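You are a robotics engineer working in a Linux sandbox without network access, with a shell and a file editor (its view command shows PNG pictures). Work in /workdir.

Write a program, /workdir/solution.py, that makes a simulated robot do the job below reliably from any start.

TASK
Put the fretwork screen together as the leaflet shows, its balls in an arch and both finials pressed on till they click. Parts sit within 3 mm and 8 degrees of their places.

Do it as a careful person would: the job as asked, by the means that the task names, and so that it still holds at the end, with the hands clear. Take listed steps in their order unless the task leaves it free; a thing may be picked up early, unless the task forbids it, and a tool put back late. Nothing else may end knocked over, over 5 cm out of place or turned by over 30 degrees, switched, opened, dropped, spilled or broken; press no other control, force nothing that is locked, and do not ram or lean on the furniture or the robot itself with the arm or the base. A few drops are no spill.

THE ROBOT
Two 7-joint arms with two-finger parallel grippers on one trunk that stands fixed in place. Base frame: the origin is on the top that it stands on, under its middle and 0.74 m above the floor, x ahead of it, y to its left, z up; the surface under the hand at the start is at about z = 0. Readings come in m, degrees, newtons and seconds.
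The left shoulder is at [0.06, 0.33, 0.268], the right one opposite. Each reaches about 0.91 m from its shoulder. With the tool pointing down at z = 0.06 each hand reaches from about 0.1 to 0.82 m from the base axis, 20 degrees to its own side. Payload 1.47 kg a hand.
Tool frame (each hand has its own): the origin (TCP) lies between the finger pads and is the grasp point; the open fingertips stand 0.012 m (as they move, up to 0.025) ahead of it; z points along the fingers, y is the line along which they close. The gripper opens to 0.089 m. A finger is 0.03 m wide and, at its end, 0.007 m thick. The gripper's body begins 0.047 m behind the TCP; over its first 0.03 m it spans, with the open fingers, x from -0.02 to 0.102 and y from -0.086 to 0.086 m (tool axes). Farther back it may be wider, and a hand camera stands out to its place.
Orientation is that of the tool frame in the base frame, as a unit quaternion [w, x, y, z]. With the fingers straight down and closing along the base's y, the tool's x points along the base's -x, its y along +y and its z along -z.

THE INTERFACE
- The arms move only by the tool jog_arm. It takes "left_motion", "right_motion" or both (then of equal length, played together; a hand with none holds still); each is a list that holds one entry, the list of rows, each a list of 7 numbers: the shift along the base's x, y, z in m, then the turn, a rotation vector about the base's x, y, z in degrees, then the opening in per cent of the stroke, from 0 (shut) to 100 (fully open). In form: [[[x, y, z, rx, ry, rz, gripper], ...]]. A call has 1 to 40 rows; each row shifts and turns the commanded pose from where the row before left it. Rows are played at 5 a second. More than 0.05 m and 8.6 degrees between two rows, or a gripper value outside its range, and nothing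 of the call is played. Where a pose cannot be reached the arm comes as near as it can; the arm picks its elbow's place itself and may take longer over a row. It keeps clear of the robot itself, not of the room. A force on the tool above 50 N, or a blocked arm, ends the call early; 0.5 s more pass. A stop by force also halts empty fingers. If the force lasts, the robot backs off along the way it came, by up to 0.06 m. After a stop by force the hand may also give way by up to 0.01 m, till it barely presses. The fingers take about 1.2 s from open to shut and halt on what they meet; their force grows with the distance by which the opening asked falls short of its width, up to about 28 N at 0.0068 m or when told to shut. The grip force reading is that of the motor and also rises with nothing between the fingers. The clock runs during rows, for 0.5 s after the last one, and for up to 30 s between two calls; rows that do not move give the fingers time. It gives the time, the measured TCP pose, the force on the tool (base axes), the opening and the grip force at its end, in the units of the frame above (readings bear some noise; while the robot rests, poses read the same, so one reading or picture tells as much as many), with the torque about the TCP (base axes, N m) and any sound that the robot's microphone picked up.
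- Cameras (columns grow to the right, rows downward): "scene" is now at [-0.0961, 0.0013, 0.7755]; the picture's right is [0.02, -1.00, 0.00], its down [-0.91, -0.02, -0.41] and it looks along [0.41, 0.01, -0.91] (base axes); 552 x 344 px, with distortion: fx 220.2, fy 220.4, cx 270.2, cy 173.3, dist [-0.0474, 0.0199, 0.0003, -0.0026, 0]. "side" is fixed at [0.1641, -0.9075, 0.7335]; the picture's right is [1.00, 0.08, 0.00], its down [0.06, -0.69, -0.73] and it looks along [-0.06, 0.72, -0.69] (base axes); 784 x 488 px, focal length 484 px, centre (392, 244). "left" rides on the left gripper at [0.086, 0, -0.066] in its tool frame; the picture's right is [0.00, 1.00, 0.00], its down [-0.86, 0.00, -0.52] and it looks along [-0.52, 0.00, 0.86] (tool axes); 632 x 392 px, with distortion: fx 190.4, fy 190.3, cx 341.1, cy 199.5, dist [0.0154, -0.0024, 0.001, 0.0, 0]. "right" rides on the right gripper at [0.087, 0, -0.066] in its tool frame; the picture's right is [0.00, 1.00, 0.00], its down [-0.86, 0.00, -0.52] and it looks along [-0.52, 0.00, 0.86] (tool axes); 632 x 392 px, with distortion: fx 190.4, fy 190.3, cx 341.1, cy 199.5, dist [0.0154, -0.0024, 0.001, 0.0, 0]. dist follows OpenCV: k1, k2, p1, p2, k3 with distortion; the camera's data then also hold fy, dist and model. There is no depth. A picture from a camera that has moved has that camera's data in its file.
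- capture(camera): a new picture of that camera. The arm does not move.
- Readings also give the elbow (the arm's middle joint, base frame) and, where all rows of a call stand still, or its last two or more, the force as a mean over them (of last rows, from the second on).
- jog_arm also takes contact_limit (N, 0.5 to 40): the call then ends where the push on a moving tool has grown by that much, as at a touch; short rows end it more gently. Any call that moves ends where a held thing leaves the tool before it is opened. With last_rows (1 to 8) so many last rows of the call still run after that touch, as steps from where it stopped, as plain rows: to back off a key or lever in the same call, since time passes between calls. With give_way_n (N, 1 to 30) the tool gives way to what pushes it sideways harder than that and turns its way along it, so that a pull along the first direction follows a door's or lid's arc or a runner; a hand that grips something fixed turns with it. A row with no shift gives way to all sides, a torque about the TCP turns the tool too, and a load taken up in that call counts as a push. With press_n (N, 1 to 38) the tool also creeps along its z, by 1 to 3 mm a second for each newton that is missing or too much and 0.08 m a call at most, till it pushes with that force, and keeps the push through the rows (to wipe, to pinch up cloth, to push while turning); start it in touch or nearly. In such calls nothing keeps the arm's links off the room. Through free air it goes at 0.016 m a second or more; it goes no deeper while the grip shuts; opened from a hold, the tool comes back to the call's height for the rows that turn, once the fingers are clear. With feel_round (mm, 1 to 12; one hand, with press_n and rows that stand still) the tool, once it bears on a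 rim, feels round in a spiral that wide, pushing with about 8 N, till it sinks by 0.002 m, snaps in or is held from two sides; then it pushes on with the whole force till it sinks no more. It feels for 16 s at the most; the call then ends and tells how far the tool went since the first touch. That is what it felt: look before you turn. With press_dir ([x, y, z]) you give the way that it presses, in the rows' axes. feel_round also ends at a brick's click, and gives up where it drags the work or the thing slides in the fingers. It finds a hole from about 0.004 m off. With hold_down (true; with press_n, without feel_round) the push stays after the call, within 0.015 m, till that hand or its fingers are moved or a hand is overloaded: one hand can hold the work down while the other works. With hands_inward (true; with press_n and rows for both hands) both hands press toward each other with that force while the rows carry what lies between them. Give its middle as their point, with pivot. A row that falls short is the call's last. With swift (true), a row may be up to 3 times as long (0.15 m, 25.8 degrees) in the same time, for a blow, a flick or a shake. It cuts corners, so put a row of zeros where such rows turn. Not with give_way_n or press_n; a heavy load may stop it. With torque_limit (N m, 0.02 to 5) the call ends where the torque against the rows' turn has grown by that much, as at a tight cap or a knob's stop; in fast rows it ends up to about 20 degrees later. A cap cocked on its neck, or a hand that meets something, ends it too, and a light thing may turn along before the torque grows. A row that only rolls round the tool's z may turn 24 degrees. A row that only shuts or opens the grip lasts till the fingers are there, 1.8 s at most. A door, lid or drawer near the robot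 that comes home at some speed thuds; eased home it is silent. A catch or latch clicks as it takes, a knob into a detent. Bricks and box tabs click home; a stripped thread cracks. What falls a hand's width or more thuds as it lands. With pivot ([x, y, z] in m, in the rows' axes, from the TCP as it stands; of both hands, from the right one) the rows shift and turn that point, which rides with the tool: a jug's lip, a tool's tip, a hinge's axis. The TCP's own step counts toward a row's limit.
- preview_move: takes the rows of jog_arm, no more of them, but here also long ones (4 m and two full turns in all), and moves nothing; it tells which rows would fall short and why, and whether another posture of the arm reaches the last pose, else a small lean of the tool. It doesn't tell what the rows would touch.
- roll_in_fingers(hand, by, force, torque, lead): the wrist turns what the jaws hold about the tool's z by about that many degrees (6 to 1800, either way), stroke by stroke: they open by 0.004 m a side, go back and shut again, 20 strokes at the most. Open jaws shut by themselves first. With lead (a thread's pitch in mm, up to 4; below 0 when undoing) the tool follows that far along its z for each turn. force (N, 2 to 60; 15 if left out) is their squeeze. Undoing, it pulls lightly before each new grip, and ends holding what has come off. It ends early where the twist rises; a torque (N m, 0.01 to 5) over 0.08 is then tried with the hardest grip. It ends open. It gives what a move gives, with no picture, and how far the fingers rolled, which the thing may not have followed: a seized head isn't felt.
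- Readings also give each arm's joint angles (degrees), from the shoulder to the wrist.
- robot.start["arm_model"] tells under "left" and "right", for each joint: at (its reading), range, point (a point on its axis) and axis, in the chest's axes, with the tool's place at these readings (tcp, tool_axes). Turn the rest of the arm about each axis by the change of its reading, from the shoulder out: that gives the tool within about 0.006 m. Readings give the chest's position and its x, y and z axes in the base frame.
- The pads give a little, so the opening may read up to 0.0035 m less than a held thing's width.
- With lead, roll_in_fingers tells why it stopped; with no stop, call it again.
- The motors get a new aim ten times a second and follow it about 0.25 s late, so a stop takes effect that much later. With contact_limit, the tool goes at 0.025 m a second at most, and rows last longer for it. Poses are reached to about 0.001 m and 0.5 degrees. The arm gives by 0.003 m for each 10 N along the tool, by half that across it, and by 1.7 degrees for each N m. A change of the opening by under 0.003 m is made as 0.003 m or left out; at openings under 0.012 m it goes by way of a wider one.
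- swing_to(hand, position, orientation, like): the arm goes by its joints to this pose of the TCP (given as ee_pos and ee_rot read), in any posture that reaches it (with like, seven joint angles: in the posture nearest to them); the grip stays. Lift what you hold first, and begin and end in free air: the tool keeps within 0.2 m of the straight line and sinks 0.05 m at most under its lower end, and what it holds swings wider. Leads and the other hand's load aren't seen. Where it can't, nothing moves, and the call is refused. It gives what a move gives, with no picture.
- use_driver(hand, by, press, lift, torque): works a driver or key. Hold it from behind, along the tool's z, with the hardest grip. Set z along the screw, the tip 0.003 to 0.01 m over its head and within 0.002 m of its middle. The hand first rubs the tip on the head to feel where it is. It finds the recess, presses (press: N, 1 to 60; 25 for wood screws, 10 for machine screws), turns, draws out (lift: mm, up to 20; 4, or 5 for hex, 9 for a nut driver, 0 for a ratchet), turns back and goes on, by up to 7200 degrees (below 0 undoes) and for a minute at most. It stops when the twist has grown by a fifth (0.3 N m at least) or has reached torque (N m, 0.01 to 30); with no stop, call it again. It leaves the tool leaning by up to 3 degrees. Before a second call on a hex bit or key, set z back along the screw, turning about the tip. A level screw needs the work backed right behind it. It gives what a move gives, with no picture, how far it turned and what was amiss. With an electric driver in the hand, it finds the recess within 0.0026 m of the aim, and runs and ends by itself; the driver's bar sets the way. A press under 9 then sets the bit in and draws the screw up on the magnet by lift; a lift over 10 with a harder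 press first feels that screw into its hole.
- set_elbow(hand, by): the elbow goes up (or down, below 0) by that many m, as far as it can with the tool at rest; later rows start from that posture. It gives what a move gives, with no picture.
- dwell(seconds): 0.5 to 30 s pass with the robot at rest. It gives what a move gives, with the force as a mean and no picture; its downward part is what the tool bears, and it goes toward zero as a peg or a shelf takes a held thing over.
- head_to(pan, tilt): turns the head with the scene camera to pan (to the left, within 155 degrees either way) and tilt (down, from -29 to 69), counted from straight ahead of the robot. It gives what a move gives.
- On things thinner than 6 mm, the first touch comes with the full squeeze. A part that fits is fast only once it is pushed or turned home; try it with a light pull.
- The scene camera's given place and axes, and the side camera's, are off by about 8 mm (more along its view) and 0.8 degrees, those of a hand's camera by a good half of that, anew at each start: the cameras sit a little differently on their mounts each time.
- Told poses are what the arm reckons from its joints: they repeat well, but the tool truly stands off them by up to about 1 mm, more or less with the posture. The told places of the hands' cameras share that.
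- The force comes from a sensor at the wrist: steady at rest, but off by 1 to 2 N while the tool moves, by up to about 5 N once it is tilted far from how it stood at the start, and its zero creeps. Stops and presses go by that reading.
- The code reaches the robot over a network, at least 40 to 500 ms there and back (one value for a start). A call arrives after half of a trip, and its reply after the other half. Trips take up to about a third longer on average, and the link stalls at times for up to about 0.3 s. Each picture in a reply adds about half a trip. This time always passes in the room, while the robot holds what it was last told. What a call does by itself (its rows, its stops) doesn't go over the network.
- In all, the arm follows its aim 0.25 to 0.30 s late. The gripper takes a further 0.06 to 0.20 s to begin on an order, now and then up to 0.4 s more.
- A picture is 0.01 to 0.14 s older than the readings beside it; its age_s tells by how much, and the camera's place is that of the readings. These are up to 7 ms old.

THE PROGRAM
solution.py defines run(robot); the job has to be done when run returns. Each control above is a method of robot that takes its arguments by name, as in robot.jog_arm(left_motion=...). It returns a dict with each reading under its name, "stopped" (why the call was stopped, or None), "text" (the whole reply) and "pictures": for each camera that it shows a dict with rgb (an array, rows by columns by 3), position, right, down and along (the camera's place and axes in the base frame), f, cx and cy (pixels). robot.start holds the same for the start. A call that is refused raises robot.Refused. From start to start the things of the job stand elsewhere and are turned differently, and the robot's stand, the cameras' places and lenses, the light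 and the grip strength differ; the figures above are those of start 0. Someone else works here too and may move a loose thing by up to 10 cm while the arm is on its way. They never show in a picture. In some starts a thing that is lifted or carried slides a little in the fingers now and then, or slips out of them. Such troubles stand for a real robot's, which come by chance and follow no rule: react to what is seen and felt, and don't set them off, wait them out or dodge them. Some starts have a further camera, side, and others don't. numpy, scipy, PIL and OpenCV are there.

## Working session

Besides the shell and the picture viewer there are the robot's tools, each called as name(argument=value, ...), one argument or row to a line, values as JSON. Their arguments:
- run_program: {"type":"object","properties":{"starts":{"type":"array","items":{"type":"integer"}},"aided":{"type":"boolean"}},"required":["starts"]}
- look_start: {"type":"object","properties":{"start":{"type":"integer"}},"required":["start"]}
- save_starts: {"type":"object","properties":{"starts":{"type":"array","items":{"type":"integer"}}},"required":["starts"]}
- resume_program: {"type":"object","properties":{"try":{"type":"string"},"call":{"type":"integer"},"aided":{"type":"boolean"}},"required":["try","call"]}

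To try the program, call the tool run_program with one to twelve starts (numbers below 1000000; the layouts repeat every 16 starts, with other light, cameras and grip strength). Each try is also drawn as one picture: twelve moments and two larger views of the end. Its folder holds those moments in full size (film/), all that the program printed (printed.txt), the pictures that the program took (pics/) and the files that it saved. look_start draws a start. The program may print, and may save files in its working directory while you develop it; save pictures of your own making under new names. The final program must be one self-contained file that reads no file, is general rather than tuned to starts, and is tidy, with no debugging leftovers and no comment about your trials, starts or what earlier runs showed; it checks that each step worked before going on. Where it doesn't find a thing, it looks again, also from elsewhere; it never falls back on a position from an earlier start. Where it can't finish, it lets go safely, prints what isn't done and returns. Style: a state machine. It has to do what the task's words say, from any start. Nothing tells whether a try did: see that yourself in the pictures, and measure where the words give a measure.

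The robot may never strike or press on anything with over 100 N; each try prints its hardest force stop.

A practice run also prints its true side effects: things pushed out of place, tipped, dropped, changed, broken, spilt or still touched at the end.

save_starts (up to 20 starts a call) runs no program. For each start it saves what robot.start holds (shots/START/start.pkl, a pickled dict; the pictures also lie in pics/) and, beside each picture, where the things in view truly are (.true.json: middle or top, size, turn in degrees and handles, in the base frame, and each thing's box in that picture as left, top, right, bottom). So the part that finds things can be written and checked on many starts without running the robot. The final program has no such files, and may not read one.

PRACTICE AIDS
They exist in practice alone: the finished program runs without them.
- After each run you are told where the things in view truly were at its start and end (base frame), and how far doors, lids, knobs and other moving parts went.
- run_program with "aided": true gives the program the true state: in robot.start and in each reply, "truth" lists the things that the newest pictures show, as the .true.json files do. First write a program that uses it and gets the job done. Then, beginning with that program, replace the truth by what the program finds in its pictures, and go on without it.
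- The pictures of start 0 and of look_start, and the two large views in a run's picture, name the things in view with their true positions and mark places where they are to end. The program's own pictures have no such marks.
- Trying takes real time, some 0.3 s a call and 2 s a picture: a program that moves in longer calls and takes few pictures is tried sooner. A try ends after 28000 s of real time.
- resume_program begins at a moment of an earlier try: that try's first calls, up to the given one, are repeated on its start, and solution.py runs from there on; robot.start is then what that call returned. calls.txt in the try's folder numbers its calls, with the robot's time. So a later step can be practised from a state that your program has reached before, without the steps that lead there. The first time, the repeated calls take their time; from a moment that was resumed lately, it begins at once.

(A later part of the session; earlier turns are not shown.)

View /workdir/tmp/a.png

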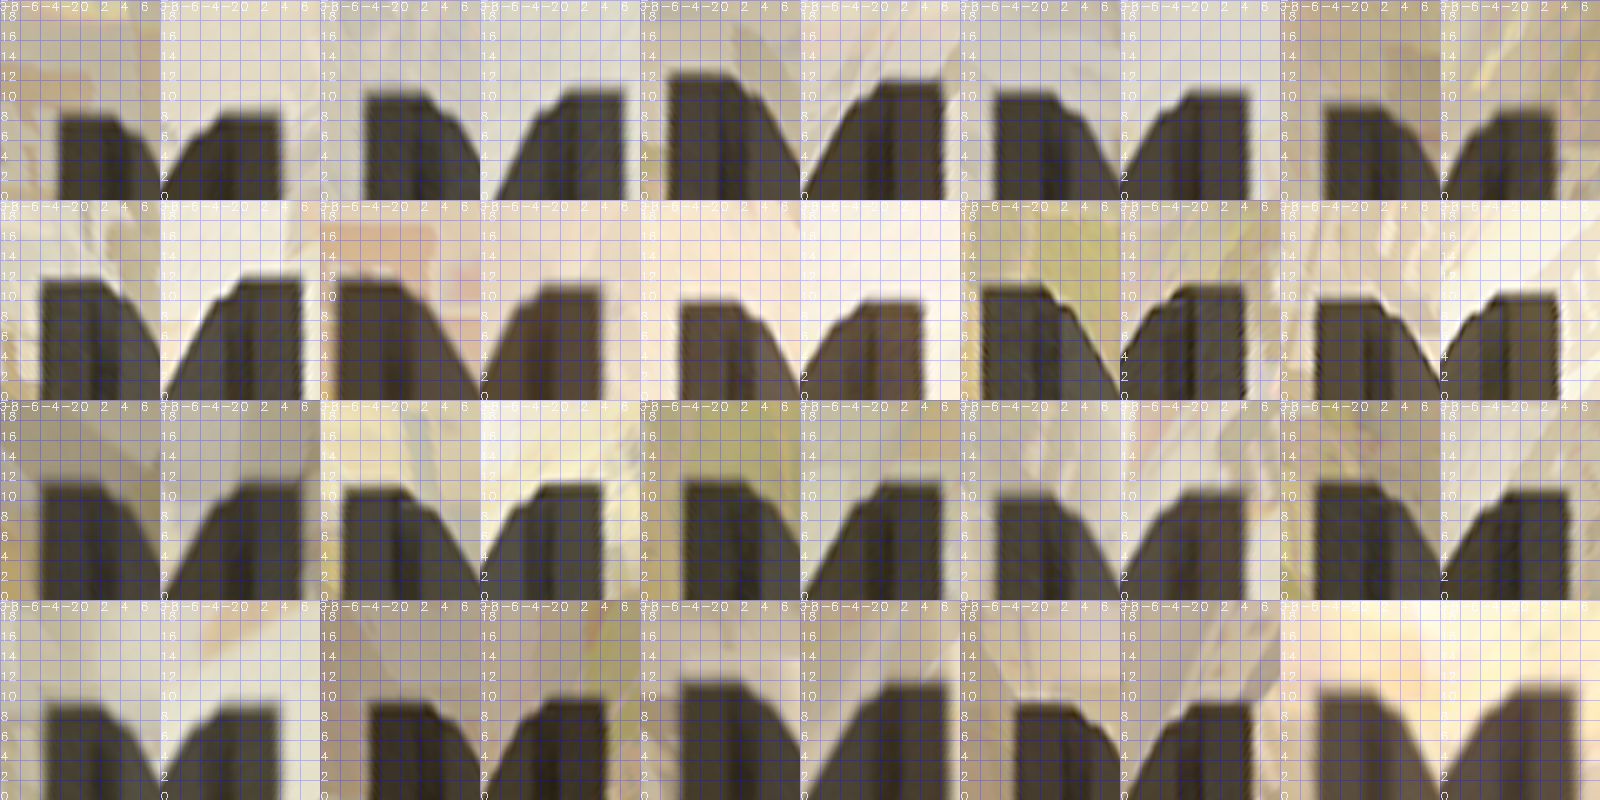

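```bash
cd /workdir && ls -la . src dev runs && wc -l src/*.py && cat src/00_head.py src/10_arm.py
```

```text
.:
total 100
drwxr-xr-x  9 agent agent  4096 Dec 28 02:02 .
drwxr-xr-x 22 root  root   4096 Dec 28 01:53 ..
drwxr-xr-x  2 agent agent  4096 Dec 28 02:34 dev
drwxr-xr-x  2 agent agent  4096 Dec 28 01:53 pics
drwxr-xr-x 17 agent agent  4096 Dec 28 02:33 runs
drwxr-xr-x 38 agent agent  4096 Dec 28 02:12 shots
-rw-r--r--  1 agent agent 59972 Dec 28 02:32 solution.py
drwxr-xr-x  2 agent agent  4096 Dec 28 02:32 src
drwxr-xr-x  3 agent agent  4096 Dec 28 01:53 start0
drwxr-xr-x  2 agent agent  4096 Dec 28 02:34 tmp

dev:
total 60
drwxr-xr-x 2 agent agent 4096 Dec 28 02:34 .
drwxr-xr-x 9 agent agent 4096 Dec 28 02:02 ..
-rw-r--r-- 1 agent agent  785 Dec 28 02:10 build.py
-rw-r--r-- 1 agent agent 1223 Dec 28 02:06 cam0.py
-rw-r--r-- 1 agent agent 1715 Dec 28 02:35 data.py
-rw-r--r-- 1 agent agent 1162 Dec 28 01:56 e1.py
-rw-r--r-- 1 agent agent 1545 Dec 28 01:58 e2.py
-rw-r--r-- 1 agent agent 1295 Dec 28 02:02 e3.py
-rw-r--r-- 1 agent agent 2643 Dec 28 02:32 e4.py
-rw-r--r-- 1 agent agent 1129 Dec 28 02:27 e5.py
-rw-r--r-- 1 agent agent 1996 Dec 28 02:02 kin0.py
-rw-r--r-- 1 agent agent  900 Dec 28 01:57 mont.py
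-rw-r--r-- 1 agent agent 1134 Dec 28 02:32 rec.py
-rw-r--r-- 1 agent agent 1709 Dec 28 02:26 viz.py
-rw-r--r-- 1 agent agent 3429 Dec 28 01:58 xlib.py

runs:
total 68
drwxr-xr-x 17 agent agent 4096 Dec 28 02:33 .
drwxr-xr-x  9 agent agent 4096 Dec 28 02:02 ..
drwxr-xr-x  4 agent agent 4096 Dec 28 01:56 002_start0
drwxr-xr-x  4 agent agent 4096 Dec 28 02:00 003_start0
drwxr-xr-x  4 agent agent 4096 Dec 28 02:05 004_start15
drwxr-xr-x  4 agent agent 4096 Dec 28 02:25 006_start5
drwxr-xr-x  4 agent agent 4096 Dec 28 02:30 007_start15
drwxr-xr-x  4 agent agent 4096 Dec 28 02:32 008_start5
drwxr-xr-x  4 agent agent 4096 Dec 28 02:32 008_start7
drwxr-xr-x  4 agent agent 4096 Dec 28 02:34 009_start0
drwxr-xr-x  4 agent agent 4096 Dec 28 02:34 009_start1
drwxr-xr-x  4 agent agent 4096 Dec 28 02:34 009_start2
drwxr-xr-x  4 agent agent 4096 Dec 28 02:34 009_start21
drwxr-xr-x  4 agent agent 4096 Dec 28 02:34 009_start23
drwxr-xr-x  4 agent agent 4096 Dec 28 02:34 009_start3
drwxr-xr-x  4 agent agent 4096 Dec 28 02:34 009_start4
drwxr-xr-x  4 agent agent 4096 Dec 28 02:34 009_start6

src:
total 76
drwxr-xr-x 2 agent agent  4096 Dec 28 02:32 .
drwxr-xr-x 9 agent agent  4096 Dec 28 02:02 ..
-rw-r--r-- 1 agent agent  5467 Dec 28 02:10 00_head.py
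-rw-r--r-- 1 agent agent 13814 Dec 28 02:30 10_arm.py
-rw-r--r-- 1 agent agent  8167 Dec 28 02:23 20_shapes.py
-rw-r--r-- 1 agent agent 11923 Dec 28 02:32 30_vision.py
-rw-r--r-- 1 agent agent  4676 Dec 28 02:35 40_find.py
-rw-r--r-- 1 agent agent 10966 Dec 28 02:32 50_hand.py
-rw-r--r-- 1 agent agent  1292 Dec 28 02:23 60_bench.py
  163 src/00_head.py
  245 src/10_arm.py
  155 src/20_shapes.py
  220 src/30_vision.py
   85 src/40_find.py
  222 src/50_hand.py
   33 src/60_bench.py
 1123 total
"""Assemble the fretwork screen: spindles, posts, balls, top rail, finials.

Everything is found in pictures by fitting the parts' known shapes.  Moves are planned against a
model of the arms and of what has been seen.  The job is a state machine (class Job): each part is
found, taken, measured in the fingers, set in under force control and checked by eye.
Units are metres, degrees and newtons; poses are 4 x 4 matrices in the base frame.
"""
import itertools

import cv2
import numpy as np
from scipy import ndimage
from scipy.sparse.csgraph import dijkstra
from scipy.spatial.transform import Rotation

X, Y, Z = np.eye(3)


class Setback(Exception):
    """A step did not work; the state machine decides what to do next."""


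# ----------------------------------------------------------------------------- geometry

def unit(v):
    v = np.asarray(v, float)
    return v / np.maximum(np.linalg.norm(v, axis=-1, keepdims=True), 1e-12)


def turn(vector):
    """Rotation matrix of a rotation vector in degrees."""
    return Rotation.from_rotvec(np.radians(vector)).as_matrix()


def turn_between(a, b):
    """Rotation vector in degrees that takes the axes of pose a to those of pose b."""
    return np.degrees(Rotation.from_matrix(b[..., :3, :3] @ np.swapaxes(a[..., :3, :3], -1, -2)).as_rotvec())


def pose(position=(0, 0, 0), rotation=np.eye(3)):
    T = np.eye(4)
    T[:3, :3], T[:3, 3] = rotation, position
    return T


def flat_pose(x, y, z, yaw):
    return pose((x, y, z), turn(Z * yaw))


def axis_pose(position, axis, across=X):
    """A pose whose z is axis and whose x is as near to across as can be."""
    z = unit(axis)
    y = np.cross(z, across)
    y = unit(y if np.linalg.norm(y) > 1e-3 else np.cross(z, Y))
    return pose(position, np.column_stack([np.cross(y, z), y, z]))


def inverse(T):
    return pose(-T[:3, :3].T @ T[:3, 3], T[:3, :3].T)


def apply(T, points):
    return np.asarray(points, float) @ T[:3, :3].T + T[:3, 3]


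def shifted(T, shift):
    return pose(T[:3, 3] + shift, T[:3, :3])


def between(a, b, share):
    return pose(a[:3, 3] + share * (b[:3, 3] - a[:3, 3]), turn(share * turn_between(a, b)) @ a[:3, :3])


def distance(a, b):
    return float(np.linalg.norm(a[:3, 3] - b[:3, 3]))


def angle(a, b):
    return float(np.degrees(np.arccos(np.clip(unit(a) @ unit(b), -1, 1))))


def yaw_of(T):
    return float(np.degrees(np.arctan2(T[1, 0], T[0, 0])))


def heading(yaw):
    yaw = np.radians(yaw)
    return np.stack([np.cos(yaw), np.sin(yaw), 0 * yaw], -1)


def tool_axes(yaw, lean=0.0):
    """Fingers down, the camera behind them as seen along yaw; lean tips them away from the camera."""
    return turn(Z * yaw) @ turn(-Y * lean) @ np.diag([-1.0, 1.0, -1.0])


def steps_between(a, b, shift, twist):
    return max(1, int(np.ceil(max(distance(a, b) / shift, np.linalg.norm(turn_between(a, b)) / twist) - 1e-6)))


def line_through(poses, shift=0.015, twist=6.0):
    """Closely spaced poses along the straight lines through the given ones."""
    line = [poses[0]]
    for a, b in zip(poses, poses[1:]):
        n = steps_between(a, b, shift, twist)
        line += [between(a, b, (i + 1) / n) for i in range(n)]
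    return np.array(line)


def beads(points, radius, spacing=None):
    """Spheres (x, y, z, r) strung along a line through the points."""
    points = np.array(points, float)
    centres = [points[0]]
        n = int(np.ceil(np.linalg.norm(b - a) / (spacing or 0.9 * radius)))
        centres += [a + (b - a) * (i + 1) / n for i in range(n)]
    return np.column_stack([centres, np.full(len(centres), radius)])


def moved_spheres(T, spheres):
    return np.column_stack([apply(T, spheres[:, :3]), spheres[:, 3]])


class Solid:
    """An obstacle: a box of the given size about a pose, grown by a radius."""

    def __init__(self, T, size=(0, 0, 0), radius=0.0):
        self.T, self.half, self.radius = T, np.asarray(size, float) / 2, radius
        span = np.abs(T[:3, :3]) @ self.half + radius
        self.low, self.high = T[:3, 3] - span, T[:3, 3] + span

    def distances(self, points):
        d = np.abs((points - self.T[:3, 3]) @ self.T[:3, :3]) - self.half
        return np.linalg.norm(np.maximum(d, 0), axis=-1) + np.minimum(d.max(-1), 0) - self.radius


def slab(low, high):
    low, high = np.array(low, float), np.array(high, float)
    return Solid(pose((low + high) / 2), high - low)


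def rod(a, b, radius):
    a, b = np.array(a, float), np.array(b, float)
    return Solid(axis_pose((a + b) / 2, b - a), (0, 0, np.linalg.norm(b - a)), radius)


FAR = 0.04      # clearances beyond this are all the same


def clearance(centres, radii, solids):
    """Least gap between each set of spheres (sets, spheres, 3) and the solids."""
    gaps = np.full(centres.shape[:2], FAR)
    low, high = centres.min(0) - radii[:, None] - FAR, centres.max(0) + radii[:, None] + FAR
    for solid in solids:
        near = np.flatnonzero(np.all((low < solid.high) & (high > solid.low), 1))
        if len(near):
            gaps[:, near] = np.minimum(gaps[:, near], solid.distances(centres[:, near]) - radii[near])
    return gaps.min(1)


def sphere_gap(a, radii_a, b, radii_b):
    """Least gap between sets of spheres a and b, set by set."""
    squares = (a * a).sum(-1)[..., :, None] + (b * b).sum(-1)[..., None, :] - 2 * a @ np.swapaxes(b, -1, -2)
    return (np.sqrt(np.maximum(squares, 0)) - radii_a[:, None] - radii_b).min((-1, -2))


# ----------------------------------------------------------------------------- the arms

STROKE = 0.0887
PALM = 0.047
UPPER_ARM = np.array([0.0525, 0, 0.293])
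FOREARM = np.array([-0.0775, 0, 0.3425])
WRIST = np.array([-0.076, 0, 0.247])
HALF_TURN = np.diag([-1.0, -1.0, 1.0])
LINKS = [   # of the right arm, each in its joint's frame; the left arm is its mirror image
    np.vstack([beads([(0, 0, -0.25), (0, 0, -0.04)], 0.051, 0.03), beads([(0, -0.012, 0), (0, 0.03, 0)], 0.053)]),
    np.vstack([beads([(0, 0.086, 0), (0, 0.086, 0.105), (0, 0, 0.105)], 0.052), beads([(0, 0, 0.14), (0, 0, 0.22)], 0.048)]),
    beads([(0, 0, 0.25), (0.0525, -0.03, 0.293), (0.0525, 0.03, 0.293)], 0.05),
    beads([(0, -0.086, 0), (-0.0775, -0.078, 0.085), (-0.0775, 0, 0.085), (-0.0775, 0, 0.17)], 0.047),
    beads([(0, 0, -0.15), (0, -0.05, -0.07), (0, -0.05, 0), (0, 0.03, 0)], 0.042),
    beads([(-0.035, 0.005, 0), (-0.076, 0, 0), (-0.076, 0, 0.085)], 0.043)]
MAST = [rod((0, 0, -0.1), (0, 0, 0.02), 0.056), rod((0, 0, 0), (0, 0, 0.11), 0.036),
        slab((-0.1, -0.028, 0.09), (0.076, 0.028, 0.135)), rod((0, 0, 0.12), (-0.05, 0, 0.72), 0.03),
        Solid(pose((-0.08, 0, 0.8)), radius=0.11)]


def finger_reach(gap):
    """How far the fingertips stand ahead of the TCP: they swing on links as they close."""
    return float(np.sqrt(0.055 ** 2 - (0.0355 - (STROKE - gap) / 2) ** 2) - 0.030)


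def gripper_spheres(gap):
    """The gripper in the tool frame, with a margin that grows away from the fingertips."""
    tip, spheres = finger_reach(gap), []
    knuckle = [np.interp(gap, (0, 0.036, 0.053, STROKE), v) for v in ((0.044, 0.06, 0.067, 0.078), (-0.042, -0.047, -0.052, -0.067))]
    for s in (-1, 1):
        spheres += [(x, s * (gap / 2 + 0.0035), tip - back, 0.004)
                    for x in (-0.0115, -0.004, 0.004, 0.0115) for back in (0.0035, 0.011, 0.019, 0.028, 0.038)]
        spheres += [(x, s * (gap / 2 + 0.007), tip - back, 0.007) for x in (-0.004, 0.004) for back in (0.017, 0.027, 0.037)]
        spheres += [(0, s * y, z, 0.013) for y, z in np.linspace((gap / 2 + 0.011, tip - 0.047), knuckle, 4)]
        spheres += [(x, s * y, -0.06, 0.016) for x in (-0.012, 0.012) for y in (0.012, 0.037)]
        spheres += [(0, s * 0.026, -0.082, 0.033), (0, s * 0.018, -0.108, 0.041), (0, s * 0.012, -0.14, 0.044),
                    (-0.044, s * 0.016, -0.094, 0.024), (-0.044, s * 0.016, -0.114, 0.024)]
    return np.array(spheres + [(0.092, 0, -0.078, 0.025), (0.068, 0, -0.098, 0.014), (0.05, 0, -0.11, 0.014)])


def axis_turns(axis, radians):
    c, s = np.cos(radians), np.sin(radians)
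    o, i = np.zeros_like(c), np.ones_like(c)
    rows = [c, o, s, o, i, o, -s, o, c] if axis == 'y' else [c, -s, o, s, c, o, o, o, i]
    return np.stack(rows, -1).reshape(np.shape(radians) + (3, 3))


class Arm:
    """Kinematics and shape of one arm.  Postures are rows of seven joint angles."""

    def __init__(self, side, start):
        model = start['arm_model'][side]
        self.shoulder = np.array(start['chest position']) + model['point'][0]
        self.limits = np.array(model['range'], float)
        self.mirror = -1 if side == 'left' else 1
        self.signs = np.array([self.mirror, 1] * 3 + [self.mirror])
        self.links = [spheres * [1, self.mirror, 1, 1] for spheres in LINKS]
        self.link_of = np.concatenate([np.full(len(s), i) for i, s in enumerate(self.links)])
        self.flange = rod(self.shoulder * [1, 1, 0] - 0.04 * Z, self.shoulder * [1, 1, 0] - 0.015 * Z, 0.068)

    def frames(self, postures):
        """Origins and axes of the six links and the tool."""
        q = np.radians(np.atleast_2d(postures) * self.signs)
        axes = list(itertools.accumulate((axis_turns('zy'[i % 2], q[:, i]) for i in range(7)), np.matmul))
        shoulder = np.broadcast_to(self.shoulder, (len(q), 3))
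        elbow = shoulder + axes[2] @ UPPER_ARM
        wrist = elbow + axes[3] @ FOREARM
        origins = [shoulder, shoulder, shoulder, elbow, wrist, wrist, wrist + axes[5] @ WRIST]
        return np.stack(origins, 1), np.stack(axes[:6] + [axes[6] @ HALF_TURN], 1)

    def tool(self, posture):
        origins, axes = self.frames(posture)
        return pose(origins[0, 6], axes[0, 6])

    def slack(self, postures):
        return np.minimum(postures - self.limits[:, 0], self.limits[:, 1] - postures).min(-1)

    def droop(self, postures):
        """How far the elbow is below the heights at which a swing ends in the posture asked for."""
        return np.maximum(self.shoulder[2] + 0.22 - self.frames(postures)[0][:, 3, 2], 0)

    def postures(self, T):
        """All postures that reach a pose, in closed form for a grid of last-joint angles."""
        q7 = np.radians(np.arange(-170, 171, 2.5))
        R6 = T[:3, :3] @ HALF_TURN @ axis_turns('z', -q7)
        wrist = T[:3, 3] - self.shoulder - R6 @ WRIST
        upper, fore, found = np.linalg.norm(UPPER_ARM), np.linalg.norm(FOREARM), []
        with np.errstate(invalid='ignore'):
            q4 = (np.arccos(((wrist ** 2).sum(1) - upper ** 2 - fore ** 2) / (2 * upper * fore))
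                  + np.arcsin(UPPER_ARM[0] / upper) - np.arcsin(FOREARM[0] / fore))
            seen6 = np.einsum('nji,nj->ni', R6, wrist)
            spread = np.arccos((axis_turns('y', -q4) @ UPPER_ARM + FOREARM)[:, 2] / np.hypot(seen6[:, 0], seen6[:, 2]))
        for bend, s in itertools.product((1, -1), repeat=2):
            q6 = np.arctan2(-seen6[:, 0], seen6[:, 2]) + bend * spread
            R5 = R6 @ axis_turns('y', -q6)
            seen5 = np.einsum('nji,nj->ni', R5, wrist)
            q5 = np.arctan2(seen5[:, 1], -seen5[:, 0])
            R3 = R5 @ axis_turns('z', -q5) @ axis_turns('y', -q4)
            found.append(np.column_stack([np.arctan2(s * R3[:, 1, 2], s * R3[:, 0, 2]), s * np.arccos(np.clip(R3[:, 2, 2], -1, 1)),
                                          np.arctan2(s * R3[:, 2, 1], -s * R3[:, 2, 0]), q4, q5, q6, q7]))
        q = (np.degrees(np.vstack(found)) * self.signs - self.limits[:, 0]) % 360 + self.limits[:, 0]
        return q[self.slack(q) > 3]

    def follow(self, postures, line):
        """Postures along a line of poses when the joints move as little as they can, as in a jog.

        Returns (starts, poses, 7), with NaN where the line is lost."""
        q, path = np.array(np.atleast_2d(postures), float), []
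        for T in line:
            for _ in range(3):
                origins, axes = self.frames(q)
                pivots = np.stack([axes[:, i, :, 1 if i % 2 else 2] for i in range(7)], 1) * self.signs[:, None]
                J = np.concatenate([np.cross(pivots, origins[:, 6:] - origins), pivots], 2)
                miss = np.hstack([T[:3, 3] - origins[:, 6], 0.5 * np.cross(axes[:, 6], T[:3, :3], axis=-2).sum(-1)])
                step = J @ np.linalg.solve(np.swapaxes(J, 1, 2) @ J + 1e-6 * np.eye(6), miss[..., None])
                q = q + np.degrees(np.clip(step[..., 0], -0.2, 0.2))
            path.append(np.where(np.abs(miss).max(1, keepdims=True) < 1e-3, q, np.nan))
        return np.stack(path, 1)

    def spheres(self, postures, tool):
        origins, axes = self.frames(postures)
        groups = self.links + [tool]
        centres = [origins[:, None, i] + s[:, :3] @ np.swapaxes(axes[:, i], 1, 2) for i, s in enumerate(groups)]
        return np.concatenate(centres, 1), np.concatenate([s[:, 3] for s in groups])

    def own_gap(self, centres, radii):
        """Least gap between links of this arm that can meet."""
        link = np.r_[self.link_of, np.full(len(radii) - len(self.link_of), 6)]
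        clear_of_wrist = np.arange(len(radii)) >= len(self.link_of) - 1
        pairs = ((link == 0, link >= 3), ((link == 1) | (link == 2), link >= 5), (link == 3, clear_of_wrist))
        return np.min([sphere_gap(centres[:, a], radii[a], centres[:, b], radii[b]) for a, b in pairs], 0)


class Space:
    """Where one arm may go, given its tool's shape, the obstacles and the other arm."""
    LINK_MARGIN = 0.006
    TRAVEL_MARGIN = 0.012
    WEIGHTS = np.array([1.0, 1.0, 1.0, 1.0, 0.7, 0.7, 0.5])

    def __init__(self, arm, tool, solids, other):
        self.arm, self.tool, self.solids, self.other = arm, tool, solids, other
        self.random = np.random.default_rng(0)

    def tool_gaps(self, poses):
        poses = np.asarray(poses)
        centres = self.tool[:, :3] @ np.swapaxes(poses[:, :3, :3], 1, 2) + poses[:, None, :3, 3]
        columns = [rod(self.arm.shoulder * [1, s, 0], self.arm.shoulder * [1, s, 1], 0.049) for s in (-1, 1)]
        return clearance(centres, self.tool[:, 3], self.solids + columns)

    def gaps(self, postures, with_tool=True):
        """Clearance of each posture; that of the tool from the room may be left out."""
        centres, radii = self.arm.spheres(postures, self.tool)
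        moving = slice(len(self.arm.links[0]), len(radii) if with_tool else len(self.arm.link_of))
        grown = radii + self.LINK_MARGIN * (np.arange(len(radii)) < len(self.arm.link_of))
        gaps = np.minimum(clearance(centres[:, moving], grown[moving], self.solids), self.arm.own_gap(centres, radii))
        low, high = centres.min((0, 1)) - 0.16, centres.max((0, 1)) + 0.16
        near = self.other[np.all((self.other[:, :3] > low) & (self.other[:, :3] < high), 1)]
        if len(near):
            gaps = np.minimum(gaps, sphere_gap(centres, grown, near[:, :3], near[:, 3]) - self.LINK_MARGIN)
        return gaps

    def effort(self, a, b):
        return np.linalg.norm((a - b) * self.WEIGHTS, axis=-1)

    def line_gap(self, posture, poses, with_tool=True):
        """Clearance of a jog through the poses; below zero too if a joint would run out."""
        path = self.arm.follow(posture, line_through(poses))[0]
        if not np.all(self.arm.slack(path) > 1):
            return -1.0
        return float(self.gaps(path, with_tool).min())

    def postures_for(self, poses, near):
        """Postures for the first pose from which a jog leads through the others, and their costs."""
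        line = line_through(poses[::-1], 0.025, 10)
        ends = self.arm.postures(line[0])
        if len(ends):
            gaps = self.gaps(ends, False)
            ends = ends[gaps > 0]
            ends = ends[np.argsort(self.strain(ends, gaps[gaps > 0]) + self.effort(ends, near))[:60:4]]
        if len(ends):
            paths = self.arm.follow(ends, line)
            paths = paths[np.all(self.arm.slack(paths) > 3, 1)]
            if len(paths):
                flat = paths.reshape(-1, 7)
                gaps = self.gaps(flat, False)
                strain = np.where(gaps > 0, self.strain(flat, gaps), np.inf).reshape(len(paths), -1).max(1)
                costs = strain + self.effort(paths[:, -1], near)
                return [(costs[i], paths[i, -1]) for i in np.argsort(costs) if np.isfinite(costs[i])]
        return []

    def strain(self, postures, gaps):
        """What speaks against a posture, in degrees of joint travel that it is worth to avoid it."""
        if not len(postures):
            return np.zeros(0)
        return (6000 * np.maximum(0.025 - gaps, 0) + 4 * np.maximum(15 - self.arm.slack(postures), 0)
                + 1500 * self.arm.droop(postures) + 4 * np.maximum(45 - postures[:, 3], 0))

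    def swing_is_clear(self, a, b, ends):
        """Whether the joints can go straight from a to b; margins shrink towards the route's ends."""
        path = np.linspace(a, b, int(np.abs(b - a).sum() / 5) + 3)
        for postures in (path[2::5], path):
            need = np.min([gap - 0.001 + 0.0004 * self.effort(postures, end) for end, gap in ends], 0)
            if np.any(self.gaps(postures) < np.minimum(need, self.TRAVEL_MARGIN)):
                return False
        return True

    def route(self, start, goal):
        """Postures to swing through, found on a roadmap that is checked only where it is used."""
        nodes = np.array([start, goal], float)
        ends = list(zip(nodes, self.gaps(nodes)))
        verdicts = {}
        for spread in (0, 12, 25, 45, 70):
            if spread:
                more = start + self.random.uniform(0, 1, (80, 1)) * (goal - start) + self.random.normal(0, spread, (80, 7))
                more = more[(self.arm.slack(more) > 4) & (self.arm.droop(more) == 0)]
                nodes = np.vstack([nodes, more[self.gaps(more) > self.TRAVEL_MARGIN]]) if len(more) else nodes
            costs = self.effort(nodes[:, None], nodes[None]) + 25
            for (i, j), clear in verdicts.items():
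                costs[i, j] = costs[j, i] = costs[i, j] * clear
            for _ in range(60):
                reach, before = dijkstra(costs, indices=0, return_predecessors=True)
                if not np.isfinite(reach[1]):
                    break
                way = [1]
                while way[0]:
                    way.insert(0, before[way[0]])
                for i, j in zip(way, way[1:]):
                    if (i, j) not in verdicts:
                        verdicts[i, j] = verdicts[j, i] = self.swing_is_clear(nodes[i], nodes[j], ends)
                    if not verdicts[i, j]:
                        costs[i, j] = costs[j, i] = 0
                        break
                else:
                    return [q for i, j in zip(way, way[1:]) for q in self.gentle_steps(nodes[i], nodes[j])]
        return None

    def gentle_steps(self, a, b):
        """Split a swing till the tool stays near the straight line, as the controller demands."""
        track = self.arm.frames(np.linspace(a, b, 12))[0][:, 6]
        stray = np.linalg.norm(track - np.linspace(track[0], track[-1], 12), axis=1).max()
        if stray < 0.14 and track[:, 2].min() > min(track[0, 2], track[-1, 2]) - 0.035:
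            return [b]
        return self.gentle_steps(a, (a + b) / 2) + self.gentle_steps((a + b) / 2, b)
```

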